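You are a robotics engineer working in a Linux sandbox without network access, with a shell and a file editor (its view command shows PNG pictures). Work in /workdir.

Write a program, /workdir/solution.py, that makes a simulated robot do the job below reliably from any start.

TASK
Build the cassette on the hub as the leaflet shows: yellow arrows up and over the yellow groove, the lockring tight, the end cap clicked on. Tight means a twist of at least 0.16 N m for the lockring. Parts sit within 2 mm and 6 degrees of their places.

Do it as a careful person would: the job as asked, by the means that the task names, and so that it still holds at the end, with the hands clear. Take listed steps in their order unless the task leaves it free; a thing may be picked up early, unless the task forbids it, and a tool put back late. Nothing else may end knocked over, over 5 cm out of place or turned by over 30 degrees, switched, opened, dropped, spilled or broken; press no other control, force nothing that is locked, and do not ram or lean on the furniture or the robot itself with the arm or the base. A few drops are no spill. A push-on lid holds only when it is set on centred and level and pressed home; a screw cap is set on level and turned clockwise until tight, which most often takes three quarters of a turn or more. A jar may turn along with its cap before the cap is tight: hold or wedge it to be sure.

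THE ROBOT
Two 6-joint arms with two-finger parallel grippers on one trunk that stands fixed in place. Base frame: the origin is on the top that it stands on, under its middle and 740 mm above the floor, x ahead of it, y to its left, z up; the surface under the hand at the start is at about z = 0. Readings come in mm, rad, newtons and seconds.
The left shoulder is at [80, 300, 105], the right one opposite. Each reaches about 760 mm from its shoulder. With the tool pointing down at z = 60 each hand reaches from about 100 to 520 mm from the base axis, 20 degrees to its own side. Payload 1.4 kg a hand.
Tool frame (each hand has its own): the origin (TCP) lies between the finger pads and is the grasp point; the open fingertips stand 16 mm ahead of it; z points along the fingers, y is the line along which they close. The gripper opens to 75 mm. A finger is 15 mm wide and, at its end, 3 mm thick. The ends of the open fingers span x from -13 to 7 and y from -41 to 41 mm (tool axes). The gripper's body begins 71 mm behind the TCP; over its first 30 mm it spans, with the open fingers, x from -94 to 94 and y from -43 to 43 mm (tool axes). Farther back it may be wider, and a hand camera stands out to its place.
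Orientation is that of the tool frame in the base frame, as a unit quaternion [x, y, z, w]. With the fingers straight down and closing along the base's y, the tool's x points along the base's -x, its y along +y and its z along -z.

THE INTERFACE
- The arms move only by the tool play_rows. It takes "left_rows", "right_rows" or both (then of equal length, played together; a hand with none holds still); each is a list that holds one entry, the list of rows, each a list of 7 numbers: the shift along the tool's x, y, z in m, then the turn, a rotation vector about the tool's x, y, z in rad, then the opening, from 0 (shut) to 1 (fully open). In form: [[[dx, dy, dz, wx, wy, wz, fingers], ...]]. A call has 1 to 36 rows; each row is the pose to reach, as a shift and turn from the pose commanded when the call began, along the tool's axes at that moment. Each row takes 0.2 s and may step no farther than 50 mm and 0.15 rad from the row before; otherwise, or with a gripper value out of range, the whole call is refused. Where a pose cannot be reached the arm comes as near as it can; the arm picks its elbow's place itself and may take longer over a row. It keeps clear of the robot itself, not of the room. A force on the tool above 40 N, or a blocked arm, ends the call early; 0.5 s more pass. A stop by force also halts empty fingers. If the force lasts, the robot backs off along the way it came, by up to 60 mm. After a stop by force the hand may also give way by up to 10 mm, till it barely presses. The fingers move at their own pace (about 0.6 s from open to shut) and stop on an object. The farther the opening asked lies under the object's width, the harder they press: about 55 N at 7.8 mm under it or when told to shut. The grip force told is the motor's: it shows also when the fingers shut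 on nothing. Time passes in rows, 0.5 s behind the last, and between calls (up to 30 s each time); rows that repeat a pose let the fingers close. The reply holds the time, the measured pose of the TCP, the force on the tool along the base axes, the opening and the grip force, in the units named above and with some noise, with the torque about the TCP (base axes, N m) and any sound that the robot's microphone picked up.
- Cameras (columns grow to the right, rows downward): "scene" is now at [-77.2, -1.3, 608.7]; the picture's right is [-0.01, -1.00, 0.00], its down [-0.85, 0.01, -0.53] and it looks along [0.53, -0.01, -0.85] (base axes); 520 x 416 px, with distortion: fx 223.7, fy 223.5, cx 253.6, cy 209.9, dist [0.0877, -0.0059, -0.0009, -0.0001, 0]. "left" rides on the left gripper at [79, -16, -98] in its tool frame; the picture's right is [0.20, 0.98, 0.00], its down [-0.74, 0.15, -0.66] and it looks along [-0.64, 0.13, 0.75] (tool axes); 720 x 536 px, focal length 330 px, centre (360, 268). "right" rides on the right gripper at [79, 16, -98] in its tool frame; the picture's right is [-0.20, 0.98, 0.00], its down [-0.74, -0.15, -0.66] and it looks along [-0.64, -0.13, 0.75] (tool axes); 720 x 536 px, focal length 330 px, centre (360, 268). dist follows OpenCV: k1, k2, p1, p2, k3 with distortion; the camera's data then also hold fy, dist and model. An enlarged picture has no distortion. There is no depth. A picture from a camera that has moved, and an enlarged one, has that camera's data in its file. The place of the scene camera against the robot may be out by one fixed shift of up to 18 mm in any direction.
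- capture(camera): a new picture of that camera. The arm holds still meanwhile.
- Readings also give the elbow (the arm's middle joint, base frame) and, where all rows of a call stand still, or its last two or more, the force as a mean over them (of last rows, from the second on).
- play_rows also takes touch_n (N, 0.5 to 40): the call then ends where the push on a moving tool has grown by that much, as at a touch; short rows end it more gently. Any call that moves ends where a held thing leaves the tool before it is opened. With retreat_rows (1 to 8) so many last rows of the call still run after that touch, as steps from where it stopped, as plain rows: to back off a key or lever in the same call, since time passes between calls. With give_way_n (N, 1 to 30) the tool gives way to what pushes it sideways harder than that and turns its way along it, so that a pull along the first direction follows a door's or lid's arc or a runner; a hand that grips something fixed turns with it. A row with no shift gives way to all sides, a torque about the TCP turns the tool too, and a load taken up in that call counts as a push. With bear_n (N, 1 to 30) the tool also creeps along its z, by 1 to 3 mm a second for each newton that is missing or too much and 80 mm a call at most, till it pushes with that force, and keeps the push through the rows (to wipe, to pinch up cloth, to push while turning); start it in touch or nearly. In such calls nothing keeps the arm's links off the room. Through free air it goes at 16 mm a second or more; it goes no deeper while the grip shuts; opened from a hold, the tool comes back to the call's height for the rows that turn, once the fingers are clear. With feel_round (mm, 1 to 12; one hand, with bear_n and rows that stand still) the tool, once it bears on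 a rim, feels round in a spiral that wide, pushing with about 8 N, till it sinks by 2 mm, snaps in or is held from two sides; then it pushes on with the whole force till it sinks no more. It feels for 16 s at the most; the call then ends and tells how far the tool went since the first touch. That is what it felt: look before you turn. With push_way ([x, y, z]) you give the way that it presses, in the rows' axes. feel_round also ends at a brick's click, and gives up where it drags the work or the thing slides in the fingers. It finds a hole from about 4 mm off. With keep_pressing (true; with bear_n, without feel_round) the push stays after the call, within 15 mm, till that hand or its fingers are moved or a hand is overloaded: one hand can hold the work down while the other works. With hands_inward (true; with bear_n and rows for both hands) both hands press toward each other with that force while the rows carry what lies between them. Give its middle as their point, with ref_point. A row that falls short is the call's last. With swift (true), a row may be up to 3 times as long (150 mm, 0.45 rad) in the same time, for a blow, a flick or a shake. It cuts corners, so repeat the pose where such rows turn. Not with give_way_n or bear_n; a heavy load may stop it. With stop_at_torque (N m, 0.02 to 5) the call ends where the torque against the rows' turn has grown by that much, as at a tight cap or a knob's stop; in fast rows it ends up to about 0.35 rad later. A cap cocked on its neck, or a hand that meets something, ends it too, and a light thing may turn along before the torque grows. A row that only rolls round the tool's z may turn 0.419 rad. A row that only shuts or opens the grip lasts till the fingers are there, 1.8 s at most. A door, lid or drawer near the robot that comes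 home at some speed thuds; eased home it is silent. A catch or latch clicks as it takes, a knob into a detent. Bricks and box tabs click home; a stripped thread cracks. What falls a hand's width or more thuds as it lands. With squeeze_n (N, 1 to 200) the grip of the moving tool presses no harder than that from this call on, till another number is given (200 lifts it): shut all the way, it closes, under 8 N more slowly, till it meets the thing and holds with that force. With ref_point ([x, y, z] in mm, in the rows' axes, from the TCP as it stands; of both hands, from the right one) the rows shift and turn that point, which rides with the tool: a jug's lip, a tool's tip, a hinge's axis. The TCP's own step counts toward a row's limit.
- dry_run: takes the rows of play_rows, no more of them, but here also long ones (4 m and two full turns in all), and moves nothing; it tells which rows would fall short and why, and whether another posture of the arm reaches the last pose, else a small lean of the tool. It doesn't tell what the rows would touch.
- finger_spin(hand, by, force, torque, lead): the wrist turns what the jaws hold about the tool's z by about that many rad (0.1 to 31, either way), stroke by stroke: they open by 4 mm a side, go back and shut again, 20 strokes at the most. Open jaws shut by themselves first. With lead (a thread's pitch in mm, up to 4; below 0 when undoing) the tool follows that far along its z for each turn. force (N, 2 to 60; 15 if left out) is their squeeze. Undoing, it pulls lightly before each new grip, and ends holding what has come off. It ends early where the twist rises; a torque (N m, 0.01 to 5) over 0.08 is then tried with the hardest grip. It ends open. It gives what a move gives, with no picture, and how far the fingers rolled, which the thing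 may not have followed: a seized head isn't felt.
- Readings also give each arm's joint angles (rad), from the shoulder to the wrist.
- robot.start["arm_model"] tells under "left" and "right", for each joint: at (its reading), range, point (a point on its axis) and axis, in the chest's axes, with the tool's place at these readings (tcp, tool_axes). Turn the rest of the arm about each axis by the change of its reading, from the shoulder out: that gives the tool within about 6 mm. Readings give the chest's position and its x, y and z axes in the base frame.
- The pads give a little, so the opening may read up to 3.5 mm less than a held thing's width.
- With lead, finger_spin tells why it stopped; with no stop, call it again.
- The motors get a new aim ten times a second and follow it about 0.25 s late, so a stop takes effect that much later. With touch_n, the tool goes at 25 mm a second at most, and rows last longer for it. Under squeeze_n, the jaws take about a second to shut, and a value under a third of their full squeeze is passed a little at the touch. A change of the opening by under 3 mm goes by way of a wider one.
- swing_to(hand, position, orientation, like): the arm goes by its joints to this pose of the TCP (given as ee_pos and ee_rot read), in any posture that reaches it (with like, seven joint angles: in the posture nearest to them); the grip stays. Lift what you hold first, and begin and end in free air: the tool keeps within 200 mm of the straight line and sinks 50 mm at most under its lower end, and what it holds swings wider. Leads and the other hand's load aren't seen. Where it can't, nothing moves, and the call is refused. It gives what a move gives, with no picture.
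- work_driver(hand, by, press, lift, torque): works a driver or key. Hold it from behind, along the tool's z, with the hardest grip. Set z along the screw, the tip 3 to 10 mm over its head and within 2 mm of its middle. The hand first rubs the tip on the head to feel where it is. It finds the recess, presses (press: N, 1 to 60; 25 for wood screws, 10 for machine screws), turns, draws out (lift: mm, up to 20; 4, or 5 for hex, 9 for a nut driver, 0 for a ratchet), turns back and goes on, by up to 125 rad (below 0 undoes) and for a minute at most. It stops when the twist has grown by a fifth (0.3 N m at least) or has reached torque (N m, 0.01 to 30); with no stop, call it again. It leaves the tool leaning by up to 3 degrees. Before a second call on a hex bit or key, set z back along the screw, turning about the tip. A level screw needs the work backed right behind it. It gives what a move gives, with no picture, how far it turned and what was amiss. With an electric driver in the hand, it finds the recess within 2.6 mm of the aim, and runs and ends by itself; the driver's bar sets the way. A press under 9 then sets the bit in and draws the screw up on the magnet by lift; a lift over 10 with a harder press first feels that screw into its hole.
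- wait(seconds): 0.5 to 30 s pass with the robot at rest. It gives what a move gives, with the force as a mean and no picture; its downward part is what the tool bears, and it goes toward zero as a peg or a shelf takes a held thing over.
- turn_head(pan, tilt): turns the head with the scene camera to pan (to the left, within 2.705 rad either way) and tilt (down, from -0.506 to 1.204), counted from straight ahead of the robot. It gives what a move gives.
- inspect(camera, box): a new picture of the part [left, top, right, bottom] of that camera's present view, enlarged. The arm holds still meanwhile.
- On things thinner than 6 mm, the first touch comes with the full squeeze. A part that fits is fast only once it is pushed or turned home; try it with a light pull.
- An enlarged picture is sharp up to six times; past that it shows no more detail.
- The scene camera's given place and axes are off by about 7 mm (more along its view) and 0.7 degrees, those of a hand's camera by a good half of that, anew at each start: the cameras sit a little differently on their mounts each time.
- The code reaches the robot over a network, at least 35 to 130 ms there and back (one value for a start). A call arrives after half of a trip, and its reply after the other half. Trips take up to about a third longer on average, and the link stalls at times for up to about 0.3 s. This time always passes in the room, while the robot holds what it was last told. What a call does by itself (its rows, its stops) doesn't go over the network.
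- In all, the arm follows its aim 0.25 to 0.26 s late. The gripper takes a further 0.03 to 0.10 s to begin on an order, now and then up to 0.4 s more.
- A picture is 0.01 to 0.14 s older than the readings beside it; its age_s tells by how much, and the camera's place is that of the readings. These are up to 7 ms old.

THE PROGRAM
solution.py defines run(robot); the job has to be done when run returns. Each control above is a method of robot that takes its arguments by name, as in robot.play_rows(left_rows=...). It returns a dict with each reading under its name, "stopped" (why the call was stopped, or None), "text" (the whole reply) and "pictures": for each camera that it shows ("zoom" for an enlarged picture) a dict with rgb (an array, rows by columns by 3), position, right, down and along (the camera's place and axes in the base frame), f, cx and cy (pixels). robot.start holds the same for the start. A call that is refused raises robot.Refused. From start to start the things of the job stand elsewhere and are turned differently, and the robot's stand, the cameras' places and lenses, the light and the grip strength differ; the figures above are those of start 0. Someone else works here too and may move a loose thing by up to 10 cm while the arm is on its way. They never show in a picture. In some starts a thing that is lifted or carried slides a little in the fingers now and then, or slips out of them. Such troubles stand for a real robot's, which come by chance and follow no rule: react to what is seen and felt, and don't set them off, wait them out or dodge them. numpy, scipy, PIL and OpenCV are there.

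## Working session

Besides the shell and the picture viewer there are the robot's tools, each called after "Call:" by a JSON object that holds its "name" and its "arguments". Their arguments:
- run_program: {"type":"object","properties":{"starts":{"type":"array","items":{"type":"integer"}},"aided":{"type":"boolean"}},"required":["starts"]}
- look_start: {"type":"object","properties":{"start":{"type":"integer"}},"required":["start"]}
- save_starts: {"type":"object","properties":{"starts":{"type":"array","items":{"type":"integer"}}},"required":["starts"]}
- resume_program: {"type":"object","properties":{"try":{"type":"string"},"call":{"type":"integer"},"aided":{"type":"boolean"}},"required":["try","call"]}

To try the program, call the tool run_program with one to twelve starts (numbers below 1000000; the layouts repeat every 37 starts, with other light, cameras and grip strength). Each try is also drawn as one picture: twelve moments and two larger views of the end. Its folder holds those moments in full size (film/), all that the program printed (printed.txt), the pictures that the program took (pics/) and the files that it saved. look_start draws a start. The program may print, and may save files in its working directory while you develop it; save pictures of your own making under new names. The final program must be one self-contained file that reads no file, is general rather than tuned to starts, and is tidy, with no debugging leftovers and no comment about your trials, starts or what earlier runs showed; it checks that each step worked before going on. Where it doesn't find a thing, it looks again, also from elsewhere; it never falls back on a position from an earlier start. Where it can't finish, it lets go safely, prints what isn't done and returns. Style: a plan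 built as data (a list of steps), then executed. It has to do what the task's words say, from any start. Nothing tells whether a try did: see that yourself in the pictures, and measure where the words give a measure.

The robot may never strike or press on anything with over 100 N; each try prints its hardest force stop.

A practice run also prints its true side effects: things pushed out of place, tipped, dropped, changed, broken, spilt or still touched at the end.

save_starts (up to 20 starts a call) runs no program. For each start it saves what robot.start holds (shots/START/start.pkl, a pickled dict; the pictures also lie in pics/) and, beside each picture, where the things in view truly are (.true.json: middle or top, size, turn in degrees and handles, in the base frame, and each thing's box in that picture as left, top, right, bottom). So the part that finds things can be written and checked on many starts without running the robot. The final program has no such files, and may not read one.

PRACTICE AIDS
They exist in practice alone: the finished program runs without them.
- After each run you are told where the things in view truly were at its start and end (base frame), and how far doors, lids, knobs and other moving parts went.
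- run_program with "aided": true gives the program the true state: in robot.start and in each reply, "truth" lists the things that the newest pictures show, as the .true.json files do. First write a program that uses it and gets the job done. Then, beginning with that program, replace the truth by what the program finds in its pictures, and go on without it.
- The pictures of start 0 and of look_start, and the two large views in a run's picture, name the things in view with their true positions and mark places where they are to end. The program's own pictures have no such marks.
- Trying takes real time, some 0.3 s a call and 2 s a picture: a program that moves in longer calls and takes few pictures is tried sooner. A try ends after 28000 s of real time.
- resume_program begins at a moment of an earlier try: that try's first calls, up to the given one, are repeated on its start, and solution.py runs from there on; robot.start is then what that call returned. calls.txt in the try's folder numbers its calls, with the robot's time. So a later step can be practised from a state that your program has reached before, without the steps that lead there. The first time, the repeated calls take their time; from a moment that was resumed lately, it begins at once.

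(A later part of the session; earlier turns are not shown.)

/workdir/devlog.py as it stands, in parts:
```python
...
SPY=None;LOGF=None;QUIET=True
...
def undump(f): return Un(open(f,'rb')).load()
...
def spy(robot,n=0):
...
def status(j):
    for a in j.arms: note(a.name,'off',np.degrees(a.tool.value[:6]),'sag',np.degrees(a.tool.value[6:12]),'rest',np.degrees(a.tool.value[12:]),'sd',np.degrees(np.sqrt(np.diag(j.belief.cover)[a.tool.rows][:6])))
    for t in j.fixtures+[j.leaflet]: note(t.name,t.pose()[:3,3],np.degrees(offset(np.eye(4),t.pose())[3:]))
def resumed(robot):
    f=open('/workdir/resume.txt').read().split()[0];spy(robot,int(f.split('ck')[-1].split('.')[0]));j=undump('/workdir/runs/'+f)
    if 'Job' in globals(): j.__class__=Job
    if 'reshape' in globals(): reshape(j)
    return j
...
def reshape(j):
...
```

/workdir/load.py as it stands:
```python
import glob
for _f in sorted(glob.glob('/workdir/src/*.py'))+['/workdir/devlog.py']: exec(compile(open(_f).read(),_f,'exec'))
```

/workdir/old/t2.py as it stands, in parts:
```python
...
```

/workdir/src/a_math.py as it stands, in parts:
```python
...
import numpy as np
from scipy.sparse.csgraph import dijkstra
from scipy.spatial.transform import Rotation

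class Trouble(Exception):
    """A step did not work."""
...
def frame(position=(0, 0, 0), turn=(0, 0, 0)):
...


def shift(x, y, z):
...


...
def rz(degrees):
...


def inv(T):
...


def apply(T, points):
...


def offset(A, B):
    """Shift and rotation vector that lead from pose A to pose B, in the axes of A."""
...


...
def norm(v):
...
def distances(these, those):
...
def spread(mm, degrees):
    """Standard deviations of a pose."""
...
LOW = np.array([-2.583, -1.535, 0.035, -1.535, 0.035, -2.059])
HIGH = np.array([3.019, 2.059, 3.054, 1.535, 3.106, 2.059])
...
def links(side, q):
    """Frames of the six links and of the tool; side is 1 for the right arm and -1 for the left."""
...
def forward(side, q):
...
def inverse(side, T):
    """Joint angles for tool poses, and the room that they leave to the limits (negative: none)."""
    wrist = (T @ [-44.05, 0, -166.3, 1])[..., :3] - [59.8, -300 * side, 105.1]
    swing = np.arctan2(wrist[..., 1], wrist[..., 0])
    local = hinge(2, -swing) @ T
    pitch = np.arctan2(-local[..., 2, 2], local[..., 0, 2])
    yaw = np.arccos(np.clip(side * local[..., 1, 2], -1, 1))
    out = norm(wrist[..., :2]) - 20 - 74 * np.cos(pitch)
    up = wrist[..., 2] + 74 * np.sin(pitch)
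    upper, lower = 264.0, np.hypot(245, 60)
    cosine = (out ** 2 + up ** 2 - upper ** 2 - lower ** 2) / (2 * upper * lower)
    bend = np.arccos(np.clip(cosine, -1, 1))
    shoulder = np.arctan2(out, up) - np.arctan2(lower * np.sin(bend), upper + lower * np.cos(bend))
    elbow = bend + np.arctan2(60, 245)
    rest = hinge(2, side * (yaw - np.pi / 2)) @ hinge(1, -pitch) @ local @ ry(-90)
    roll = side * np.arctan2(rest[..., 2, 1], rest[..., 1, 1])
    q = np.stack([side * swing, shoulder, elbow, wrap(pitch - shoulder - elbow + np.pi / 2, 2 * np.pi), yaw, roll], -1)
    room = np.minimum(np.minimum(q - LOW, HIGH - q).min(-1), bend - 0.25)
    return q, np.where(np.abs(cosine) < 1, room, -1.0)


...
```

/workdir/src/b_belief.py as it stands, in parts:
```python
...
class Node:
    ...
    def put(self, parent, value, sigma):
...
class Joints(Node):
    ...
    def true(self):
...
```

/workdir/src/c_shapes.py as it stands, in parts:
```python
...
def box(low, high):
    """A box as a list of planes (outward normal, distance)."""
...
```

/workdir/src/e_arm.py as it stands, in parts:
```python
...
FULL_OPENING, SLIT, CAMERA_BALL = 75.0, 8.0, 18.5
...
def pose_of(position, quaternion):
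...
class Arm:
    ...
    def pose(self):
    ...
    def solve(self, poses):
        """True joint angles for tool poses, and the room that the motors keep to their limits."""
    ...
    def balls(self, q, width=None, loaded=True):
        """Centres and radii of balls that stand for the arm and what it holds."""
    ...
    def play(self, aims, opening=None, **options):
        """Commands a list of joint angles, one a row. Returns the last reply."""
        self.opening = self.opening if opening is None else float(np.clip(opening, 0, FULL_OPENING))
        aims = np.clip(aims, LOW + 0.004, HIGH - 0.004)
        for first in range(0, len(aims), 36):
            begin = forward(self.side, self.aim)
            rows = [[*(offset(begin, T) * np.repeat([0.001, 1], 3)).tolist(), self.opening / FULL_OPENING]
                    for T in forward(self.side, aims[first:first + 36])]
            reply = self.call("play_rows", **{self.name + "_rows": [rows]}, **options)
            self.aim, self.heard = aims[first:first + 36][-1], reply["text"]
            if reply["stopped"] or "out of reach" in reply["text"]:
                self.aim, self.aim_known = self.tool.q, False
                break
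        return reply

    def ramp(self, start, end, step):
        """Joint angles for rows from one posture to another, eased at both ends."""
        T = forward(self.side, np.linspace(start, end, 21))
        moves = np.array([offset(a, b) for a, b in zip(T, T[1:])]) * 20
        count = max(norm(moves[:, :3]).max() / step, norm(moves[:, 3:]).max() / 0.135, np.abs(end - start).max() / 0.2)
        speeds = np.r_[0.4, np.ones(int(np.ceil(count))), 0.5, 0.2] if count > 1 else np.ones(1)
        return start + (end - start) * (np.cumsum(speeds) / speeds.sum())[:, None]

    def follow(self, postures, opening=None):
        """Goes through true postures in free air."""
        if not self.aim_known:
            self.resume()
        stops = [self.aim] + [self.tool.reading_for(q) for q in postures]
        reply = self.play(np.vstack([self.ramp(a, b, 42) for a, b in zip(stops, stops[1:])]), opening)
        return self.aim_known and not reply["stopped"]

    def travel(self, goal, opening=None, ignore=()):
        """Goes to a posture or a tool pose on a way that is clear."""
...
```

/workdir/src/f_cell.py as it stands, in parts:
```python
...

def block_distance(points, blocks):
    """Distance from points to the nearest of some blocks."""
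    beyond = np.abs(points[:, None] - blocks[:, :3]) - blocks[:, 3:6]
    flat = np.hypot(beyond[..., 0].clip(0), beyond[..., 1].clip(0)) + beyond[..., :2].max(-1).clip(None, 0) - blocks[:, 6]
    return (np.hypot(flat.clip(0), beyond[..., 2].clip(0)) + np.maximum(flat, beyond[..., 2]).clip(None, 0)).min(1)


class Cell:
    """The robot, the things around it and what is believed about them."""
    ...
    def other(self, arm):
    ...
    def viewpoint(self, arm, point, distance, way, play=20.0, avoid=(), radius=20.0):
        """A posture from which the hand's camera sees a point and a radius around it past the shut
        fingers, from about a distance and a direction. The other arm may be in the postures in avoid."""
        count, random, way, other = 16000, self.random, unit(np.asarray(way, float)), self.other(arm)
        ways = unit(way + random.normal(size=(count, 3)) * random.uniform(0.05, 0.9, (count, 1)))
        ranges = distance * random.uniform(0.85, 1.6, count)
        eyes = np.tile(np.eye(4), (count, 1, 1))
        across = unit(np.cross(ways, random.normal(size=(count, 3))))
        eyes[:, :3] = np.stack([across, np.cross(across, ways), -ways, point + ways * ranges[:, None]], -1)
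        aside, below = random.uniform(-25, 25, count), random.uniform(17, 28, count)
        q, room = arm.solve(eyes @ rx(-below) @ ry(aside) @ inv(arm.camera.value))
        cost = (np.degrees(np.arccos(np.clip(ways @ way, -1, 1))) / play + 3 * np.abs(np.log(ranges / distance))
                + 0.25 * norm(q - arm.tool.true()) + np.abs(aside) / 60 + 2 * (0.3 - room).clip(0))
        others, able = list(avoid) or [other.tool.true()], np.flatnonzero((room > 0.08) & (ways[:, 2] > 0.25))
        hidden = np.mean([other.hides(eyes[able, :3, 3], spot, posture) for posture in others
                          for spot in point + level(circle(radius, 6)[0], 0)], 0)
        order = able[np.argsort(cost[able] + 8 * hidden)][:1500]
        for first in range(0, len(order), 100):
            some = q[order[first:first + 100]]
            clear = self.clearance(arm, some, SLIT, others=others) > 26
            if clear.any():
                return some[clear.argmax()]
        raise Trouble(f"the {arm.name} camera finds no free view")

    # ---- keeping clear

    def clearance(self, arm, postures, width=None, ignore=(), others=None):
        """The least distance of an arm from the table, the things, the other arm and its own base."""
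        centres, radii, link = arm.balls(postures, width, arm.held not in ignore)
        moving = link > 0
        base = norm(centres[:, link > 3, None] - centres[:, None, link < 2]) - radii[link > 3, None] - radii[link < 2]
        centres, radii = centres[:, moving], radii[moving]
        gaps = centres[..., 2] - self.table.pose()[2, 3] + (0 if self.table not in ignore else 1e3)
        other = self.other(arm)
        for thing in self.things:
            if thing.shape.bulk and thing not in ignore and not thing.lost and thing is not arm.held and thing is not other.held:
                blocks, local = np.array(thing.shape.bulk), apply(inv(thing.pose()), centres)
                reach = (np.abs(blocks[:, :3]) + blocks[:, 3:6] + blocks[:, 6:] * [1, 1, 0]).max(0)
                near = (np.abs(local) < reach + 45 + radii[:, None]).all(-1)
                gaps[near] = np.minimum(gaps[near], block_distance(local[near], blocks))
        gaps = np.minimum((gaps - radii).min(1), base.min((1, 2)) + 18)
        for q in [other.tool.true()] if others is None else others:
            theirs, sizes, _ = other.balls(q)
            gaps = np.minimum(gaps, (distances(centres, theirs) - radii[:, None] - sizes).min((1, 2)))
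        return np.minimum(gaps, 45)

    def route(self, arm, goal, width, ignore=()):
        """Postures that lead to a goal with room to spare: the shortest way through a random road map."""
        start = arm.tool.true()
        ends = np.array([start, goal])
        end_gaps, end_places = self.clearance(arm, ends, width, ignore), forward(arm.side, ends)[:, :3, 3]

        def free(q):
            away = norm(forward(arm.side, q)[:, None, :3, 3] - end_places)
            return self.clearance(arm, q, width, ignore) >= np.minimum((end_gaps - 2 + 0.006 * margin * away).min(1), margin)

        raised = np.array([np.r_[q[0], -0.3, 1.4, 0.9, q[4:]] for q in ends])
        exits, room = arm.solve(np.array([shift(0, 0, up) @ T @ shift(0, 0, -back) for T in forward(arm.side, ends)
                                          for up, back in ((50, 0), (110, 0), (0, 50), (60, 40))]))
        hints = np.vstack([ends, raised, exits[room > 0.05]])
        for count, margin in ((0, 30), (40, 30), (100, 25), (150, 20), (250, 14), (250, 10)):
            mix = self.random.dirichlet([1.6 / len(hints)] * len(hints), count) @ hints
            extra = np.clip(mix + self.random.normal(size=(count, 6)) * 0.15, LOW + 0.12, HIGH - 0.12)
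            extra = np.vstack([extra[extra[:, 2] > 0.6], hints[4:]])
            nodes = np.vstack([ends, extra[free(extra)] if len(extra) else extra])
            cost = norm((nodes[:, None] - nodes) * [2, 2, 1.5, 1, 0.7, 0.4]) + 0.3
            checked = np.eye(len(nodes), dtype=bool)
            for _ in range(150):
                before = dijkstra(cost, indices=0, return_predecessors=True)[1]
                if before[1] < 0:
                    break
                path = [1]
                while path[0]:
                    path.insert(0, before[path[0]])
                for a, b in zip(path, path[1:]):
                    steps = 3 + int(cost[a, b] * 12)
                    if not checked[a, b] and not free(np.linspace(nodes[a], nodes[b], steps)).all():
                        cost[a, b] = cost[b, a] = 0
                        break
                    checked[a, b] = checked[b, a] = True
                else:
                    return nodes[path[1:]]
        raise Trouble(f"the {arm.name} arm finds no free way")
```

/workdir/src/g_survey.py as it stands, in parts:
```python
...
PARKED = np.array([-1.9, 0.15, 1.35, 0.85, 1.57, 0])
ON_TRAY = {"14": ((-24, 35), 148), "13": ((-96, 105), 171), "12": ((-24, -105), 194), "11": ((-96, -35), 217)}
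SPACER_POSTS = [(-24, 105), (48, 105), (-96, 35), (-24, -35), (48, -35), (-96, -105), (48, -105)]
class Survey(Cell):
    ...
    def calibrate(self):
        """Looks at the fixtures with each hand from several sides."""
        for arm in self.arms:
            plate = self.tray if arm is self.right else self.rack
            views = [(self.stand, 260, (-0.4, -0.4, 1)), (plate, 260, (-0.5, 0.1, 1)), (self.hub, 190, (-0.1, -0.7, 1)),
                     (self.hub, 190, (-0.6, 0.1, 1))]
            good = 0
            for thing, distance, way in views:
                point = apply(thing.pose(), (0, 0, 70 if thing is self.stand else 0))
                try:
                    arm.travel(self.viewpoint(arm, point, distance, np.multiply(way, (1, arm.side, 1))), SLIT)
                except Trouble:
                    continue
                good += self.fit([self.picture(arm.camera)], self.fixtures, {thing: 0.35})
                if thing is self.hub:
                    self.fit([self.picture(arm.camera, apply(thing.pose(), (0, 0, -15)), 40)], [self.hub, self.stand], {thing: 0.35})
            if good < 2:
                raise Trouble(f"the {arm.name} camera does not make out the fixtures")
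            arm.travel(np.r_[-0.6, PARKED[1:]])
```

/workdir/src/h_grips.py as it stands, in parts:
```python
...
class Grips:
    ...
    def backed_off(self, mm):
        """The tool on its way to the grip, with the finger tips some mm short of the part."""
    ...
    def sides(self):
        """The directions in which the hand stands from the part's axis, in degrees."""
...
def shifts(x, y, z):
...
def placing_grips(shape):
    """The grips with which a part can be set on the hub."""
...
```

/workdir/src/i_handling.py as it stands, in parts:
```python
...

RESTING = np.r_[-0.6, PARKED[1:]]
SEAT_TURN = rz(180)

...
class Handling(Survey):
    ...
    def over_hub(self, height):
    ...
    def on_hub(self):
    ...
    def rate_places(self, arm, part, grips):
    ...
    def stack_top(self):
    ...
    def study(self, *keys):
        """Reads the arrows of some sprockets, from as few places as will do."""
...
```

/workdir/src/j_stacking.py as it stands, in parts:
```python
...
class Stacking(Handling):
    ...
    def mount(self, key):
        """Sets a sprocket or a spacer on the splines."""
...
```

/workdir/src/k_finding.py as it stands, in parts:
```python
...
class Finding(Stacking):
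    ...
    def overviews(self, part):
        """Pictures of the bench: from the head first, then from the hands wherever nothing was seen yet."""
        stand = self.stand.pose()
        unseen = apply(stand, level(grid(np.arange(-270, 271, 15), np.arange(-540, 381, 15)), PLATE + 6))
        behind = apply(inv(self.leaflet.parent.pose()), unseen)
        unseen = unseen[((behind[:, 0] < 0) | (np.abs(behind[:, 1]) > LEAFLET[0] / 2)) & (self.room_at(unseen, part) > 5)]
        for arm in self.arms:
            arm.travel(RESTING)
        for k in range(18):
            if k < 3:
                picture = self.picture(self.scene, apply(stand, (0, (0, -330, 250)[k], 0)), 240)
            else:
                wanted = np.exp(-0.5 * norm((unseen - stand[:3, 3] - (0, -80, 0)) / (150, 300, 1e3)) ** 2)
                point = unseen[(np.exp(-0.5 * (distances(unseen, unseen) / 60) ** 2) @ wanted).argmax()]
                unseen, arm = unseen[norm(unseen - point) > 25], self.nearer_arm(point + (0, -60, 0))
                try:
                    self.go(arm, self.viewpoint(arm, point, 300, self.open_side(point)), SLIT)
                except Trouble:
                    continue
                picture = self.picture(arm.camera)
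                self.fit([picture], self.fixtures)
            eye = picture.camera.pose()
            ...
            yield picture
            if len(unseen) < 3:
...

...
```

```bash
cd /workdir; cat > fake.py <<'E'
# kinematic stand-in for the robot: catches crashes and planning failures offline
exec(open('load.py').read())
class Fake:
    class Refused(Exception): pass
    def __init__(s,j):
        s.j=j;s.start=None;s.T={a.name:forward(a.side,a.tool.q) for a in j.arms};s.w={a.name:a.width for a in j.arms};s.least={'left':0,'right':0};s.t=0;s.calls=0;s.npic=0
    def read(s,text=''):
        r={'stopped':None,'text':text,'clock':s.t};s.calls+=1
        for n,T in s.T.items(): r.update({n+'_ee_pos':T[:3,3],n+'_ee_rot':Rotation.from_matrix(T[:3,:3]).as_quat(),n+'_width':s.w[n],n+'_gripper_force':0,n+'_contact_force':[0,0,0],n+'_wrist_torque':[0,0,0]})
        return r
    def play_rows(s,**a):
        for n in s.T:
            if n+'_rows' in a:
                rows=np.array(a[n+'_rows'][0]);assert 1<=len(rows)<=36
                P=[np.eye(4)]+[frame(r[:3]*1000,r[3:6]) for r in rows]
                for p,q in zip(P,P[1:]):
                    o=offset(p,q)
                    if norm(o[:3])>50 or norm(o[3:])>0.15: raise Exception('row too long %s'%o)
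                s.T[n]=s.T[n]@P[-1];o=rows[-1,6]*75
                if o>s.least[n]: s.least[n]=0 if o>0 else s.least[n]
                s.w[n]=max(o,s.least[n]);s.t+=0.2*len(rows)+0.6
        return s.read('click')
    def swing_to(s,hand,position,orientation,like): s.T[hand]=pose_of(position,orientation);return s.read()
    def wait(s,seconds): return s.read()
def fakejob(Job,dx,dy,ck='runs/014_start0/ck37.pkl'):
    global SPY
    j=undump(ck);j.__class__=Job;reshape(j)
    for t in j.fixtures+[j.leaflet]:
        if t.parent.parent is j.table: t.parent.value=shift(dx,dy,0)@t.parent.value
    f=Fake(j);j.robot=spy(f);j.quality={t:0.6 for t in j.things}
    class P: pass
    def pic(camera,point=None,radius=None):
        if point is not None: camera.box(point,radius)
        f.npic+=1;f.t+=0.3;p=P();p.camera=camera;return p
    j.picture=pic;j.fit=lambda *a,**k:True;j.tinted=lambda *a:True;j.read_arrow=lambda *a:True
    g=j.grasp
    def grasp(arm,part,grip):
        fi=arm.fingers_to
        def ft(o,**k):
            f.least[arm.name]=grip.width-1;return fi(o,**k)
        arm.fingers_to=ft
        try: return g(arm,part,grip)
        finally: del arm.fingers_to
    j.grasp=grasp
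    return j,f
LOGF=open('/tmp/fake.txt','w')
SHIFTS=((0,0),(0,-250),(0,-300),(0,-350),(-50,-350),(-100,-350),(-150,-350))
E
cat > f1.py <<'E'
exec(open('fake.py').read())
class Job(Finding): pass
ORDER='25 s1 23 s2 21 s3 19 s4 17 s5 15 s6 14 s7 13 12 11'.split()
for dx,dy in SHIFTS:
    j,f=fakejob(Job,dx,dy);t=time.time()
    for k,(post,yaw) in ON_TRAY.items(): j.parts[k].value=shift(*post,24)@rz(yaw)
    try:
        k='study';j.study('14','13','12','11');j.study('25','23','21','19','17','15')
        for k in ORDER: j.mount(k)
    except Trouble as e: print('TROUBLE',e)
    print(dx,dy,k,'sim',round(f.t),'calls',f.calls,'pics',f.npic,'real',round(time.time()-t),flush=True)
E
timeout 570 python f1.py 2>&1 | tail -30
```

```text
TROUBLE the spacer 1 does not go on the hub
0 0 s1 sim 166 calls 60 pics 45 real 16
TROUBLE the spacer 1 does not go on the hub
0 -250 s1 sim 196 calls 71 pics 54 real 12
TROUBLE the spacer 1 does not go on the hub
0 -300 s1 sim 208 calls 72 pics 54 real 5
TROUBLE the spacer 1 does not go on the hub
0 -350 s1 sim 239 calls 81 pics 58 real 12
TROUBLE the right camera finds no free view
-50 -350 25 sim 77 calls 24 pics 26 real 13
TROUBLE the spacer 1 does not go on the hub
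-100 -350 s1 sim 224 calls 74 pics 54 real 12
TROUBLE the spacer 1 does not go on the hub
-150 -350 s1 sim 181 calls 64 pics 49 real 13
```

```bash
cd /workdir; sed -n '/thread right spacer/,$p' /tmp/fake.txt | head -12 | cut -c1-200
```

```text
28 >> thread right spacer 1  t 78.79999999999998
28 WATCH spacer 1 [ 0.05  0.06  5.47 -0.    0.    0.  ] -> [ 0.05  0.06  5.47 -0.    0.    0.  ] dG [ 0. -0.  0.  0. -0.  0.]
29   text: click
29    play r 6 lag [ 0.08 -0.52  0.91 -0.3  -0.05 -0.09] F [0 0 0] w 41.6 g 0  [  4.85   3.95 -11.63   1.44  -1.7    0.  ]
30   text: click
30    play r 24 lag [ 0.08 -0.52  0.91 -0.31 -0.04 -0.09] F [0 0 0] w 41.6 g 0  [  7.3    7.5  -16.7    2.53  -2.63   0.  ]
31   text: click
31    play r 8 lag [ 0.08 -0.53  0.92 -0.3  -0.05 -0.09] F [0 0 0] w 41.6 g 0  [ 0.05  0.06  5.47 -0.    0.    0.  ]
32   text: click
32    play r 1 lag [ 0.08 -0.54  0.93 -0.3  -0.05 -0.09] F [0 0 0] w 41.6 g 0  [-0.   -0.    6.51 -0.    0.    0.  ]
32 WATCH spacer 1 [-0.   -0.    6.51 -0.    0.    0.  ] -> [-0.   -0.    6.51 -0.    0.    0.  ] dG [ 0.  0. -0.  0. -0.  0.]
33   text: click
```

```bash
cd /workdir; python - <<'E'
s=open('src/f_cell.py').read()
old=s[s.index("        order = able[np.argsort(cost[able] + 8 * hidden)][:1500]"):s.index("    # ---- keeping clear")]
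new='''        cost = cost[able] + 8 * hidden
        best, order = (np.inf, None), np.argsort(cost)
        for some in np.array_split(order, 1 + len(order) // 100):
            if not len(some) or cost[some[0]] > best[0]:
                break
            gaps = self.clearance(arm, q[able[some]], SLIT, others=others)
            total = np.where(gaps > 14, cost[some] + 0.25 * (28 - gaps).clip(0), np.inf)
            if total.min() < best[0]:
                best = total.min(), q[able[some[total.argmin()]]]
        if best[1] is None:
            raise Trouble(f"the {arm.name} camera finds no free view")
        return best[1]

'''
s=s.replace(old,new).replace("ranges = distance * random.uniform(0.85, 1.6, count)","ranges = distance * (0.85 + 1.3 * random.random(count) ** 2)")
open('src/f_cell.py','w').write(s)
s=open('fake.py').read()
s=s.replace("    g=j.grasp\n","""    for a in j.arms:
        def lean(forces,point,a=a):
            F=np.asarray(forces,float);return inverse(a.side,shifts(*(F*(0.3,0.3,1.5)).T)@forward(a.side,a.aim))[0]-a.aim
        a.lean=lean
    g=j.grasp
""")
open('fake.py','w').write(s)
E
timeout 570 python f1.py 2>&1 | tail -30
```

```text
0 0 11 sim 567 calls 233 pics 167 real 53
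0 -250 11 sim 679 calls 277 pics 201 real 34
0 -300 11 sim 722 calls 286 pics 206 real 27
0 -350 11 sim 739 calls 283 pics 196 real 49
TROUBLE the left arm finds no free way
-50 -350 s2 sim 224 calls 75 pics 60 real 34
TROUBLE the left arm finds no free way
-100 -350 21 sim 263 calls 88 pics 68 real 35
TROUBLE the left arm finds no free way
-150 -350 23 sim 155 calls 53 pics 45 real 44
```

```bash
cd /workdir; cat > f1.py <<'E'
exec(open('fake.py').read())
import traceback
class Job(Finding): pass
ORDER='25 s1 23 s2 21 s3 19 s4 17 s5 15 s6 14 s7 13 12 11'.split()
_route=Cell.route
def route(self,arm,goal,width,ignore=()):
    t=time.time()
    try: r=_route(self,arm,goal,width,ignore)
    except Trouble:
        e=np.array([arm.tool.true(),goal]);print('  NOROUTE',arm.name,[f.name for f in traceback.extract_stack()[1:-1] if f.name!='g'],e.round(2).tolist(),forward(arm.side,e)[:,:3,3].round().tolist(),self.clearance(arm,e,width,ignore),self.clearance(arm,e,width,ignore,[]),'other',self.other(arm).tool.q,round(time.time()-t,1));raise
    if time.time()-t>2: print('  slow route',arm.name,round(time.time()-t,1))
    return r
Cell.route=route
for dx,dy in [SHIFTS[int(a)] for a in sys.argv[1:]] or SHIFTS:
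    j,f=fakejob(Job,dx,dy);t=time.time()
    for k,(post,yaw) in ON_TRAY.items(): j.parts[k].value=shift(*post,24)@rz(yaw)
    try:
        k='study';j.study('14','13','12','11');j.study('25','23','21','19','17','15')
        for k in ORDER: j.mount(k)
    except Trouble as e: print('TROUBLE',e)
    print(dx,dy,k,'sim',round(f.t),'calls',f.calls,'pics',f.npic,'real',round(time.time()-t),flush=True)
E
timeout 570 python f1.py 4 5 6 2>&1 | tail -30
```

```text
  NOROUTE left ['mount', 'fetch', 'take', 'go'] [[-0.6, 0.15, 1.35, 0.85, 1.57, 0.0], [0.85, 0.51, 1.16, 1.08, 1.22, -0.68]] [[424.0, 547.0, 243.0], [341.0, -65.0, 138.0]] [-1.18 39.84] [-1.18 39.84] other [ 1.38 -0.65  2.33  1.11  2.31  1.7 ] 8.7
  slow route left 8.4
  slow route left 8.7
  NOROUTE left ['mount', 'fetch', 'take', 'go', 'travel'] [[1.51, 0.94, 1.32, -0.69, 2.63, 1.57], [-0.6, 0.15, 1.35, 0.85, 1.57, 0.0]] [[223.0, -345.0, 152.0], [423.0, 548.0, 243.0]] [ 3.36 16.4 ] [26.27 16.4 ] other [-0.47 -0.85  2.25  0.83  1.75  1.51] 14.9
TROUBLE the left arm finds no free way
-50 -350 s2 sim 224 calls 75 pics 60 real 63
  slow route left 3.2
  slow route left 3.7
  slow route left 3.8
  slow route left 5.9
  slow route left 2.2
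  slow route left 2.2
  NOROUTE left ['mount', 'fetch', 'take', 'go', 'travel'] [[1.32, 0.48, 1.39, 0.17, 1.47, -1.27], [-0.6, 0.15, 1.35, 0.85, 1.57, 0.0]] [[232.0, -280.0, 204.0], [423.0, 548.0, 243.0]] [ 25.28 -28.49] [ 45.   -28.49] other [-0.41 -0.55  2.11  1.08  1.54 -0.05] 12.4
TROUBLE the left arm finds no free way
-100 -350 21 sim 263 calls 88 pics 68 real 60
  slow route left 13.5
  NOROUTE left ['mount', 'bring', 'go', 'travel'] [[-0.01, -1.01, 2.69, -0.1, 0.8, 1.46], [1.09, 1.09, 0.95, -0.47, 0.73, 1.57]] [[270.0, 154.0, 271.0], [223.0, -350.0, 171.0]] [18.17 20.67] [18.17 20.67] other [-0.04 -0.57  1.94  1.35  2.   -0.69] 17.3
TROUBLE the left arm finds no free way
-150 -350 23 sim 155 calls 53 pics 45 real 47
```

```bash
cd /workdir; python - <<'E'
s=open('src/f_cell.py').read()
old=s[s.index("    def route(self"):]
new='''    def route(self, arm, goal, width, ignore=()):
        """Postures that lead to a goal with room to spare. Random trees grow from both ends until
        they meet; the room asked for shrinks the longer that takes."""
        ends = np.array([arm.tool.true(), goal])
        end_gaps, end_poses = self.clearance(arm, ends, width, ignore), forward(arm.side, ends)

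        def reach(start, end):
            """How far the straight way is free, and whether all of it is."""
            q = np.linspace(start, end, 3 + int(norm((end - start) * JOINT_COSTS) * 14))
            away = norm(forward(arm.side, q)[:, None, :3, 3] - end_poses[:, :3, 3])
            free = self.clearance(arm, q, width, ignore) >= np.minimum((end_gaps - 2 + 0.006 * margin * away).min(1), margin)
            return (end, True) if free.all() else (q[max(0, free.argmin() - 2)], False)

        def grow(tree, target):
            way = tree[norm((np.array([way[-1] for way in tree]) - target) * JOINT_COSTS).argmin()]
            q, arrived = reach(way[-1], target)
            tree.append(way + [q])
            return arrived

        exits, room = arm.solve(np.array([shift(0, 0, up) @ T @ shift(0, 0, -back) for up, back in ((50, 0), (0, 50), (60, 40), (110, 0))
                                          for T in end_poses]))
        hints = np.vstack([ends[::-1], np.where(room[:, None] > 0.05, exits, np.tile(ends, (4, 1))),
                           [np.r_[q[0], folded, q[4:]] for folded in ((-0.3, 1.4, 0.9), (-0.9, 2.0, 0.8)) for q in ends]])
        trees = [[ends[0]]], [[ends[1]]]
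        for k, margin in enumerate(np.geomspace(1, 0.002, 1500) * 22 + 8):
            target = hints[k] if k < len(hints) else (
                self.random.dirichlet([1.6 / len(hints)] * len(hints)) @ hints + self.random.normal(size=6) * min(0.1 + k / 500, 0.5))
            target = target if k < len(hints) else np.clip(target, np.maximum(LOW + 0.12, [-9, -9, 0.6, -9, -9, -9]), HIGH - 0.12)
            grow(trees[k % 2], target)
            if grow(trees[1 - k % 2], trees[k % 2][-1][-1]):
                way = np.array(trees[0][-1] + trees[1][-1][-2::-1])
                stops, way = [ends[0]], np.linspace(way[:-1], way[1:], 4, axis=1)[:, 1:].reshape(-1, 6)
                while len(way):
                    far = next((n for n in range(len(way) - 1, 0, -1) if reach(stops[-1], way[n])[1]), 0)
                    stops, way = stops + [way[far]], way[far + 1:]
                return stops[1:]
        raise Trouble(f"the {arm.name} arm finds no free way")
'''
s=s.replace(old,new).replace("def block_distance(","JOINT_COSTS = np.array([2, 2, 1.5, 1, 0.7, 0.4])\n\n\ndef block_distance(")
open('src/f_cell.py','w').write(s)
s=open('src/a_math.py').read().replace("from scipy.sparse.csgraph import dijkstra\n","");open('src/a_math.py','w').write(s)
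E
cat > /tmp/r.py <<'E'
exec(open('fake.py').read())
class Job(Finding): pass
C=[np.array(q) for q in ([-0.6,0.15,1.35,0.85,1.57,0],[-0.6,-0.6,1.9,0.9,1.57,0],[-0.6,-0.9,2.1,0.9,1.57,0],[-0.6,-0.7,1.8,1.1,1.57,0],[-0.9,-0.7,1.9,1.0,1.57,0],[-0.5,-1.0,2.1,1.1,1.57,0])]
for q in C: print(q,forward(-1,q)[:3,3],links(-1,q)[2,:3,3])
for dx,dy in SHIFTS:
    j,f=fakejob(Job,dx,dy);print(dx,dy,[j.clearance(a,np.array(C),75,(),[]).round() for a in j.arms])
t=time.time()
for i in range(20): j.clearance(j.left,np.linspace(C[0],C[1],30))
print((time.time()-t)/20)
E
python /tmp/r.py
```

```text
[-0.6   0.15  1.35  0.85  1.57  0.  ] [422.7  548.11 243.11] [108.87 333.57 366.14]
[-0.6  -0.6   1.9   0.9   1.57  0.  ] [273.9  446.31 269.31] [-46.72 227.12 322.99]
[-0.6  -0.9   2.1   0.9   1.57  0.  ] [229.07 415.64 254.57] [-94.37 194.53 269.21]
[-0.6  -0.7   1.8   1.1   1.57  0.  ] [232.71 418.14 294.59] [-64.06 215.26 307.02]
[-0.9  -0.7   1.9   1.    1.57  0.  ] [199.7  476.08 274.69] [-33.49 182.44 307.02]
[-0.5  -1.    2.1   1.1   1.57  0.  ] [197.94 375.32 235.31] [-117.6   203.08  247.74]
0 0 [array([45., 45., 45., 45., 45., 45.]), array([45., 45., 45., 45., 45., 45.])]
0 -250 [array([45., 45., 45., 45., 45., 45.]), array([45., 45., 45., 45., 45., 45.])]
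0 -300 [array([45., 45., 45., 45., 45., 45.]), array([45., 45., 45., 45., 45., 45.])]
0 -350 [array([45., 45., 45., 45., 45., 45.]), array([45., 45., 45., 45., 45., 45.])]
-50 -350 [array([45., 45., 45., 45., 45., 45.]), array([-0., 45., 45., 45., 45., 45.])]
-100 -350 [array([45., 45., 45., 45., 45., 45.]), array([-47.,  45.,  45.,  45.,  45.,  45.])]
-150 -350 [array([36., 45., 45., 45., 45., 45.]), array([-97.,  45.,  45.,  45.,  45.,  45.])]
0.011025619506835938
```

```bash
cd /workdir; python - <<'E'
s=open('src/i_handling.py').read().replace("RESTING = np.r_[-0.6, PARKED[1:]]\n","");open('src/i_handling.py','w').write(s)
s=open('src/g_survey.py').read().replace("ON_TRAY = {","RESTING = np.array([-0.6, -0.7, 1.8, 1.1, 1.57, 0])\nON_TRAY = {").replace("arm.travel(np.r_[-0.6, PARKED[1:]])","arm.travel(RESTING)");open('src/g_survey.py','w').write(s)
E
(timeout 570 python f1.py 4 5 0 > /tmp/a.txt 2>&1 &  timeout 570 python f1.py 6 3 1 > /tmp/b.txt 2>&1; wait); cat /tmp/a.txt /tmp/b.txt | tail -40
```

```text
  File "/workdir/src/j_stacking.py", line 127, in mount
    arm, grip = self.fetch(part)
                ~~~~~~~~~~^^^^^^
  File "/workdir/src/i_handling.py", line 251, in fetch
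    self.hand_over(giver, part, grips[pick], grips[place], pose)
    ~~~~~~~~~~~~~~^^^^^^^^^^^^^^^^^^^^^^^^^^^^^^^^^^^^^^^^^^^^^^
  File "/workdir/devlog.py", line 99, in g
    note('>>',name,*[getattr(x,'name',x if isinstance(x,str) else '') for x in a],'t',next((c[3]['clock'] for c in SPY.log[::-1] if 'clock' in c[3]),0) if SPY else 0);r=f(self,*a,**k)
                                                                                                                                                                         ~^^^^^^^^^^^^^
  File "/workdir/src/i_handling.py", line 228, in hand_over
    self.grasp(taker, part, place)
    ~~~~~~~~~~^^^^^^^^^^^^^^^^^^^^
  File "<string>", line 46, in grasp
  File "/workdir/src/i_handling.py", line 194, in grasp
    arm.glide(part.pose() @ near, 6)
    ~~~~~~~~~^^^^^^^^^^^^^^^^^^^^^^^
  File "/workdir/src/e_arm.py", line 178, in glide
    return self.play(self.aims_for([between(here, goal, (k + 1) / count) for k in range(count)]), opening, **options)
           ~~~~~~~~~^^^^^^^^^^^^^^^^^^^^^^^^^^^^^^^^^^^^^^^^^^^^^^^^^^^^^^^^^^^^^^^^^^^^^^^^^^^^^^^^^^^^^^^^^^^^^^^^^
  File "/workdir/devlog.py", line 85, in play
    a0,q0=self.aim,self.tool.q;r=_play(self,aims,opening,**o);LAG.append((SPY.n,self.side,a0,q0,np.array(aims),self.tool.q,self.force,self.torque,o))
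                                 ~~~~~^^^^^^^^^^^^^^^^^^^^^^^
  File "/workdir/src/e_arm.py", line 134, in play
    reply = self.call("play_rows", **{self.name + "_rows": [rows]}, **options)
  File "/workdir/src/e_arm.py", line 113, in call
    reply = getattr(self.cell.robot, control)(**arguments)
  File "/workdir/devlog.py", line 8, in f
    s.n+=1;t=time.time();rep=getattr(s.r,k)(**a)
                             ~~~~~~~~~~~~~~^^^^^
  File "<string>", line 18, in play_rows
Exception: row too long [ -2.67 -42.91   0.55   0.29  -0.05   0.14]
  slow route left 2.2
  slow route left 2.4
  slow route left 2.8
-150 -350 11 sim 688 calls 273 pics 196 real 46
  slow route left 2.2
  slow route right 2.7
  slow route right 2.2
0 -350 11 sim 681 calls 271 pics 196 real 38
0 -250 11 sim 656 calls 276 pics 201 real 31
```

```bash
cd /workdir; head -5 /tmp/a.txt; python - <<'E'
s=open('src/a_math.py').read()
s=s.replace("""    room = np.minimum(np.minimum(q - LOW, HIGH - q).min(-1), bend - 0.25)
""","""    regular = np.minimum((norm(wrist[..., :2]) - 50) / 200, np.sin(yaw) - 0.2)
    room = np.minimum(np.minimum(q - LOW, HIGH - q).min(-1), np.minimum(bend - 0.25, regular))
""").replace("and the room that they leave to the limits (negative: none).","and their room to limits and singular postures (negative: none).")
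open('src/a_math.py','w').write(s)
s=open('src/e_arm.py').read()
s=s.replace("""        aims = np.clip(aims, LOW + 0.004, HIGH - 0.004)
""","""        aims = np.vstack([self.aim, np.clip(aims, LOW + 0.004, HIGH - 0.004)])
        aims = np.vstack([np.linspace(a, b, 2 + int(self.rows_needed(a, b, 47, 0.145)))[1:] for a, b in zip(aims, aims[1:])])
""")
old=s[s.index("    def ramp(self"):s.index("    def follow(self")]
new='''    def rows_needed(self, start, end, mm, rad):
        T = forward(self.side, np.linspace(start, end, 11))
        steps = inv(T[:-1]) @ T[1:]
        return 10 * max(norm(steps[:, :3, 3]).max() / mm, Rotation.from_matrix(steps[:, :3, :3]).magnitude().max() / rad)

    def ramp(self, start, end, step):
        """Joint angles for rows from one posture to another, eased at both ends."""
        count = max(self.rows_needed(start, end, step, 0.135), np.abs(end - start).max() / 0.2)
        speeds = np.r_[0.4, np.ones(int(np.ceil(count))), 0.5, 0.2] if count > 1 else np.ones(1)
        return start + (end - start) * (np.cumsum(speeds) / speeds.sum())[:, None]

'''
s=s.replace(old,new)
open('src/e_arm.py','w').write(s)
E
(timeout 570 python f1.py 4 5 0 > /tmp/a.txt 2>&1 &  timeout 570 python f1.py 6 3 1 2 > /tmp/b.txt 2>&1; wait); cat /tmp/a.txt /tmp/b.txt | grep -v slow | tail -20
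```

```text
TROUBLE the right camera finds no free view
-50 -350 23 sim 188 calls 66 pics 54 real 14
  slow route left 2.0
  slow route left 2.0
Traceback (most recent call last):
-50 -350 11 sim 706 calls 285 pics 205 real 40
  NOROUTE right ['mount', 'fetch', 'take', 'go'] [[-0.43, -0.5, 2.01, 1.17, 1.49, -0.16], [-1.28, 0.44, 1.53, 0.89, 1.18, -0.94]] [[247.0, -379.0, 177.0], [209.0, -695.0, 63.0]] [26. 26.] [26. 26.] other [1.26 0.6  1.29 0.43 1.61 1.9 ] 20.7
-100 -350 11 sim 748 calls 294 pics 210 real 73
0 0 11 sim 646 calls 259 pics 186 real 38
-150 -350 11 sim 676 calls 274 pics 196 real 58
0 -350 11 sim 703 calls 285 pics 206 real 35
0 -250 11 sim 681 calls 282 pics 206 real 31
0 -300 11 sim 689 calls 285 pics 206 real 41
```

```bash
cd /workdir; cat > /tmp/r.py <<'E'
exec(open('fake.py').read())
class Job(Finding): pass
for dx,dy in SHIFTS[3:]:
  j,f=fakejob(Job,dx,dy)
  for k in ('25','23'):
    p=j.parts[k];g=placing_grips(p.shape);r=j.rate_places(j.left,p,g);ok=np.flatnonzero(r>r.max()-0.4)
    q=j.left.solve(j.over_hub(0)@g.poses[ok])[0];c,rad,link=j.left.balls(q)
    d=(norm(c-[70,-300,105])-rad).min(1)
    print(dx,dy,k,sorted(set(zip(d.round().tolist(),g[ok].sides().round().tolist(),r[ok].round(2).tolist())))[::max(1,len(ok)//8)])
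E
python /tmp/r.py
```

```text
0 -350 25 [(66.0, -40.0, 1.33), (74.0, -45.0, 1.46), (76.0, -20.0, 1.44), (83.0, -45.0, 1.43), (89.0, -25.0, 1.56), (103.0, -25.0, 1.32), (116.0, -35.0, 1.49), (125.0, -40.0, 1.42), (134.0, -35.0, 1.32)]
0 -350 23 [(66.0, -40.0, 1.32), (74.0, -45.0, 1.44), (78.0, -45.0, 1.47), (83.0, -20.0, 1.44), (94.0, -25.0, 1.63), (104.0, -30.0, 1.55), (119.0, -30.0, 1.3), (126.0, -35.0, 1.56)]
-50 -350 25 [(24.0, -40.0, 1.33), (33.0, -40.0, 1.56), (38.0, -20.0, 1.29), (44.0, -25.0, 1.39), (52.0, -25.0, 1.54), (62.0, -25.0, 1.24), (74.0, -30.0, 1.39), (80.0, -35.0, 1.56), (88.0, -40.0, 1.36), (94.0, -35.0, 1.32)]
-50 -350 23 [(24.0, -40.0, 1.33), (33.0, -40.0, 1.55), (38.0, -20.0, 1.33), (44.0, -25.0, 1.37), (52.0, -25.0, 1.55), (63.0, -30.0, 1.55), (75.0, -35.0, 1.47), (86.0, -35.0, 1.56), (88.0, -40.0, 1.36)]
-100 -350 25 [(45.0, -35.0, 1.16), (50.0, -35.0, 1.33), (55.0, -35.0, 1.5), (60.0, -40.0, 1.36), (60.0, -40.0, 1.38), (61.0, -35.0, 1.49), (62.0, -40.0, 1.42), (65.0, -35.0, 1.32)]
-100 -350 23 [(45.0, -35.0, 1.21), (50.0, -35.0, 1.38), (55.0, -35.0, 1.55), (60.0, -40.0, 1.33), (60.0, -40.0, 1.36), (61.0, -35.0, 1.44), (62.0, -40.0, 1.38), (65.0, -35.0, 1.3)]
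-150 -350 25 [(128.0, -110.0, 1.23), (131.0, -115.0, 1.19), (133.0, -115.0, 1.59), (137.0, -120.0, 1.3), (137.0, -115.0, 1.52), (139.0, -115.0, 1.31), (142.0, -120.0, 1.3)]
-150 -350 23 [(128.0, -110.0, 1.2), (133.0, -115.0, 1.59), (137.0, -120.0, 1.28), (137.0, -115.0, 1.5), (139.0, -115.0, 1.31), (142.0, -120.0, 1.34)]
```

```bash
cd /workdir; python - <<'E'
s=open('src/f_cell.py').read()
old=s[s.index("        for q in [other.tool.true()] if others is None else others:"):s.index("        return np.minimum(gaps, 45)")]
new='''        shoulder = np.array([(70, -300 * other.side, 125)]), 85
        for theirs, sizes, *_ in [other.balls(q) for q in ([other.tool.true()] if others is None else others)] or [shoulder]:
            gaps = np.minimum(gaps, (distances(centres, theirs) - radii[:, None] - sizes).min((1, 2)))
'''
s=s.replace(old,new).replace('''"""The least distance of an arm from the table, the things, the other arm and its own base."""''','''"""The least distance of an arm from the table, the things, its own base and the other arm.
        That one may be in any of the postures in others; with none, it makes way as far as it can."""''')
open('src/f_cell.py','w').write(s)
E
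timeout 550 python t2.py 2>&1 | cut -c1-150 | sed -n '22,$p' | grep -v '^1[79]'
```

```text
0 -350
25  take left 35.0 900.0 [1.7] ->  145.0 -900.0 [316.  18. 339.] ->  -65.0 -915.0 [347.   0. 273.] place left [1.04] 1.2
23  take left 50.0 900.0 [1.7] ->  170.0 900.0 [393.  88. 238.] ->  -60.0 -885.0 [407.  65. 323.] place left [1.01] 1.1
21  take right -10.0 900.0 [1.47] ->  -95.0 885.0 [335.  40. 208.] place left [1.31] 0.9
15  take right -20.0 -900.0 [1.61] ->  -105.0 -900.0 [383. -83. 257.] place left [1.63] 0.9
-50 -350
25Traceback (most recent call last):
  File "/workdir/t2.py", line 9, in <module>
    a,g=j.fetch(p);print(' place',a.name,j.rate_places(a,p,g[None]),round(time.time()-t,1))
                                  ^^^^^^
AttributeError: 'NoneType' object has no attribute 'name'
```

```bash
cd /workdir; cat > /tmp/r.py <<'E'
exec(open('fake.py').read())
class Job(Finding): pass
for dx,dy in SHIFTS[3:6]:
  j,f=fakejob(Job,dx,dy)
  for k in ('25',):
   for arm in j.arms:
    p=j.parts[k];g=placing_grips(p.shape)
    P=np.array([j.over_hub(h)@g.poses for h in (-7.5,28)]+[j.over_hub(-7.5)@g.backed_off(15)]);q,room=arm.solve(P);room=room.min(0);ok=np.flatnonzero(room>0.05)
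    far=[np.r_[3,0,1.5,0,1.5,0]*[-1,1,1,1,1,1]]
    c,rad,link=arm.balls(q[0,ok]);d=(norm(c-[70,300*arm.side,125])-rad).min(1)
    print(dx,dy,k,arm.name)
    for st in (-900,-885,-915,900,885,915):
      s=''
      for n,i in enumerate(ok):
        if g.styles[i]==st and round(g.sides()[i])%10==0:
          cl={t.name:0 for t in ()};worst=(45,'')
          for t in j.things:
            if t.shape.bulk and t not in j.on_hub() and t is not p and not t.lost:
              dd=(block_distance(apply(inv(t.pose()),c[n][link>0]),np.array(t.shape.bulk))-rad[link>0]).min()
              worst=min(worst,(dd,t.name[:4]))
          s+=' %d:r%.2f/s%d/%d%s'%(g.sides()[i].round(),room[i],d[n],*worst)
      if s: print('  ',st,s)
E
python /tmp/r.py
```

```text
0 -350 25 right
0 -350 25 left
   -900  -120:r0.06/s266/-423-t -110:r0.36/s242/-521-t -100:r0.52/s217/-3hub -90:r0.52/s194/-3hub -80:r0.52/s172/-3hub -70:r0.52/s153/-423-t -60:r0.52/s126/-3hub -50:r0.52/s92/-3hub -40:r0.29/s64/-3hub
   -885  -110:r0.35/s247/-621-t -100:r0.52/s223/-3hub -90:r0.52/s200/-3hub -80:r0.52/s178/-3hub -70:r0.52/s159/-623-t -60:r0.52/s132/-3hub -50:r0.52/s98/-3hub -40:r0.35/s68/-3hub
   -915  -120:r0.16/s262/-321-t -110:r0.36/s237/-3hub -100:r0.52/s212/-3hub -90:r0.52/s188/-3hub -80:r0.52/s166/-3hub -70:r0.52/s148/-3hub -60:r0.52/s120/-3hub -50:r0.52/s87/-3hub -40:r0.23/s59/-3hub
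   900  -90:r0.38/s194/-423-t -80:r0.46/s169/-3hub -70:r0.46/s146/-1023-t -60:r0.46/s129/-3hub -50:r0.46/s119/-721-t -40:r0.46/s119/-3hub -30:r0.46/s104/-3hub -20:r0.31/s73/-3hub
   885  -90:r0.43/s189/-623-t -80:r0.46/s163/-723-t -70:r0.46/s140/-523-t -60:r0.46/s123/-3hub -50:r0.46/s115/-421-t -40:r0.46/s117/-3hub -30:r0.46/s99/-3hub -20:r0.31/s69/-3hub
   915  -90:r0.34/s200/-3hub -80:r0.46/s175/-723-t -70:r0.46/s152/-1523-t -60:r0.46/s133/-3hub -50:r0.46/s122/-821-t -40:r0.46/s120/-3hub -30:r0.46/s109/-3hub -20:r0.31/s76/-3hub
-50 -350 25 right
-50 -350 25 left
   -900  -120:r0.22/s217/-423-t -110:r0.42/s193/-521-t -100:r0.52/s169/-3hub -90:r0.52/s145/-3hub -80:r0.52/s123/-3hub -70:r0.52/s104/-423-t -60:r0.52/s85/-3hub -50:r0.52/s49/-3hub -40:r0.39/s17/-3hub
   -885  -120:r0.22/s222/-623-t -110:r0.42/s198/-621-t -100:r0.52/s174/-3hub -90:r0.52/s151/-3hub -80:r0.52/s128/-3hub -70:r0.52/s109/-623-t -60:r0.52/s90/-3hub -50:r0.52/s55/-3hub -40:r0.44/s22/-3hub
   -915  -120:r0.23/s213/-321-t -110:r0.43/s189/-3hub -100:r0.52/s164/-3hub -90:r0.52/s139/-3hub -80:r0.52/s117/-3hub -70:r0.52/s98/-3hub -60:r0.52/s79/-3hub -50:r0.52/s43/-3hub -40:r0.34/s11/-3hub
   900  -100:r0.38/s174/-423-t -90:r0.46/s147/-423-t -80:r0.46/s121/-3hub -70:r0.46/s98/-1023-t -60:r0.46/s80/-3hub -50:r0.46/s72/-721-t -40:r0.46/s76/-3hub -30:r0.43/s61/-3hub -20:r0.23/s27/-3hub
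   885  -100:r0.44/s170/-3hub -90:r0.46/s142/-623-t -80:r0.46/s115/-723-t -70:r0.46/s92/-523-t -60:r0.46/s75/-3hub -50:r0.46/s68/-421-t -40:r0.46/s75/-3hub -30:r0.42/s56/-3hub -20:r0.22/s23/-3hub
   915  -100:r0.33/s180/-3hub -90:r0.46/s153/-3hub -80:r0.46/s127/-723-t -70:r0.46/s103/-1523-t -60:r0.46/s85/-3hub -50:r0.46/s75/-821-t -40:r0.46/s76/-3hub -30:r0.43/s67/-3hub -20:r0.23/s32/-3hub
-100 -350 25 right
-100 -350 25 left
   -900  -130:r0.09/s192/-523-t -120:r0.29/s169/-423-t -110:r0.49/s146/-521-t -100:r0.52/s121/-3hub -90:r0.52/s97/-3hub -80:r0.52/s74/-3hub -70:r0.52/s54/-423-t -60:r0.52/s41/-3hub -50:r0.52/s15/-3hub -40:r0.43/s-13/-3hub
   -885  -130:r0.09/s196/-923-t -120:r0.29/s174/-623-t -110:r0.48/s150/-621-t -100:r0.52/s127/-3hub -90:r0.52/s103/-3hub -80:r0.52/s80/-3hub -70:r0.52/s60/-623-t -60:r0.52/s45/-3hub -50:r0.52/s20/-3hub -40:r0.46/s-8/-3hub
   -915  -130:r0.09/s189/-723-t -120:r0.30/s166/-321-t -110:r0.49/s142/-3hub -100:r0.52/s117/-3hub -90:r0.52/s92/-3hub -80:r0.52/s68/-3hub -70:r0.52/s48/-3hub -60:r0.52/s36/-3hub -50:r0.52/s9/-3hub -40:r0.37/s-15/-3hub
   900  -110:r0.31/s156/-3hub -100:r0.46/s129/-423-t -90:r0.46/s103/-423-t -80:r0.46/s76/-3hub -70:r0.46/s52/-1023-t -60:r0.46/s34/-3hub -50:r0.46/s30/-721-t -40:r0.46/s44/-3hub -30:r0.35/s30/-3hub -20:r0.14/s-2/-3hub
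   885  -110:r0.38/s152/-3hub -100:r0.46/s125/-3hub -90:r0.46/s98/-623-t -80:r0.46/s71/-723-t -70:r0.46/s46/-523-t -60:r0.46/s29/-3hub -50:r0.46/s29/-421-t -40:r0.46/s46/-3hub -30:r0.34/s24/-3hub -20:r0.14/s-7/-3hub
   915  -110:r0.24/s160/-3hub -100:r0.46/s134/-3hub -90:r0.46/s108/-3hub -80:r0.46/s82/-723-t -70:r0.46/s57/-1523-t -60:r0.46/s38/-3hub -50:r0.46/s31/-821-t -40:r0.46/s42/-3hub -30:r0.35/s36/-3hub -20:r0.15/s2/-3hub
```

```bash
cd /workdir; sed -i 's/125)\]), 85/125)]), np.array([62])/' src/f_cell.py; cat > /tmp/r.py <<'E'
exec(open('fake.py').read())
class Job(Finding): pass
for dx,dy in SHIFTS[1:]:
  j,f=fakejob(Job,dx,dy)
  for k in ('25','23','21'):
    arm=j.left
    p=j.parts[k];g=placing_grips(p.shape);r=j.rate_places(arm,p,g)
    o=np.argsort(-r)[:40];seen=[];s=''
    for i in o:
        if np.isfinite(r[i]) and all(abs(g.sides()[i]-x)>12 for x in seen):
            seen.append(g.sides()[i]);q=arm.solve(j.over_hub(0)@g.poses[i])[0];c,rad,link=arm.balls(q)
            deep=[round(float(j.clearance(arm,arm.solve(j.over_hub(h)@g.poses[i])[0][None],6,j.on_hub()+[j.stand,p],[])[0])) for h in (-10,-20,j.stack_top()+4)]
            s+=' %d/%d:%.2f s%d %s'%(g.sides()[i].round(),g.styles[i],r[i],(norm(c-[70,-300,125])-rad).min(),deep)
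    print(dx,dy,k,s)
    p.put(j.hub,shift(0,0,j.stack_top())@SEAT_TURN,spread(0,0));s=j.parts['s%d'%((27-int(k))//2)]
    s.put(j.hub,shift(0,0,j.stack_top())@SEAT_TURN,spread(0,0))
E
python /tmp/r.py
```

```text
0 -250 25  -40/-900:1.63 s120 [20, 17, 10] -25/915:1.36 s112 [21, 12, 2] -60/-885:1.07 s168 [10, 1, -4]
0 -250 23  -40/-900:1.63 s120 [20, 17, 13] -25/930:1.47 s116 [18, 10, 3] -110/930:1.12 s297 [33, 23, 15] -10/900:1.11 s97 [35, 34, 35]
0 -250 21  -40/-900:1.63 s120 [28, 19, 16] -100/900:1.60 s267 [27, 20, 17] -25/915:1.50 s112 [21, 12, 9] -70/-915:1.40 s179 [32, 25, 22]
0 -300 25  -40/-900:1.63 s85 [20, 17, 10] -20/900:1.33 s97 [29, 22, 14] -60/-885:1.07 s149 [10, 1, -4]
0 -300 23  -40/-900:1.63 s85 [20, 17, 13] -20/900:1.46 s97 [29, 22, 16] -60/-885:1.01 s149 [10, 1, -4]
0 -300 21  -100/900:1.63 s241 [29, 22, 19] -40/-900:1.62 s85 [23, 19, 16] -20/900:1.53 s97 [29, 22, 19] -70/-915:1.40 s157 [32, 25, 22]
0 -350 25  -30/900:1.63 s105 [21, 12, 3] -60/-885:1.07 s133 [10, 1, -4] -45/-885:0.85 s83 [6, 0, -1]
0 -350 23  -30/900:1.63 s105 [21, 12, 6] -60/-885:1.01 s133 [10, 1, -4] -45/-885:0.85 s83 [6, 0, -1]
0 -350 21  -30/900:1.63 s105 [21, 12, 9] -70/-915:1.40 s147 [32, 25, 22] -95/885:1.31 s204 [16, 8, 4] -45/870:0.90 s115 [31, 24, 20]
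-50 -350 25  -60/-885:1.07 s91 [10, 1, -4]
-50 -350 23  -60/-885:1.01 s91 [10, 1, -4]
-50 -350 21  -95/900:1.63 s162 [21, 14, 11] -70/-915:1.40 s98 [32, 25, 22] -125/-885:1.09 s233 [40, 34, 32]
-100 -350 25  -110/915:0.34 s162 [11, 7, 5]
-100 -350 23  -110/915:1.13 s162 [30, 23, 14]
-100 -350 21  -105/900:1.63 s144 [37, 36, 36] -90/915:1.51 s110 [18, 9, 6] -125/-885:1.22 s185 [39, 35, 33]
-150 -350 25  -115/900:1.59 s127 [15, 11, 9]
-150 -350 23  -115/900:1.59 s127 [32, 23, 15]
-150 -350 21  -110/900:1.63 s115 [36, 35, 34] -95/900:1.57 s79 [14, 12, 12] -125/-885:1.34 s137 [40, 35, 33]
```

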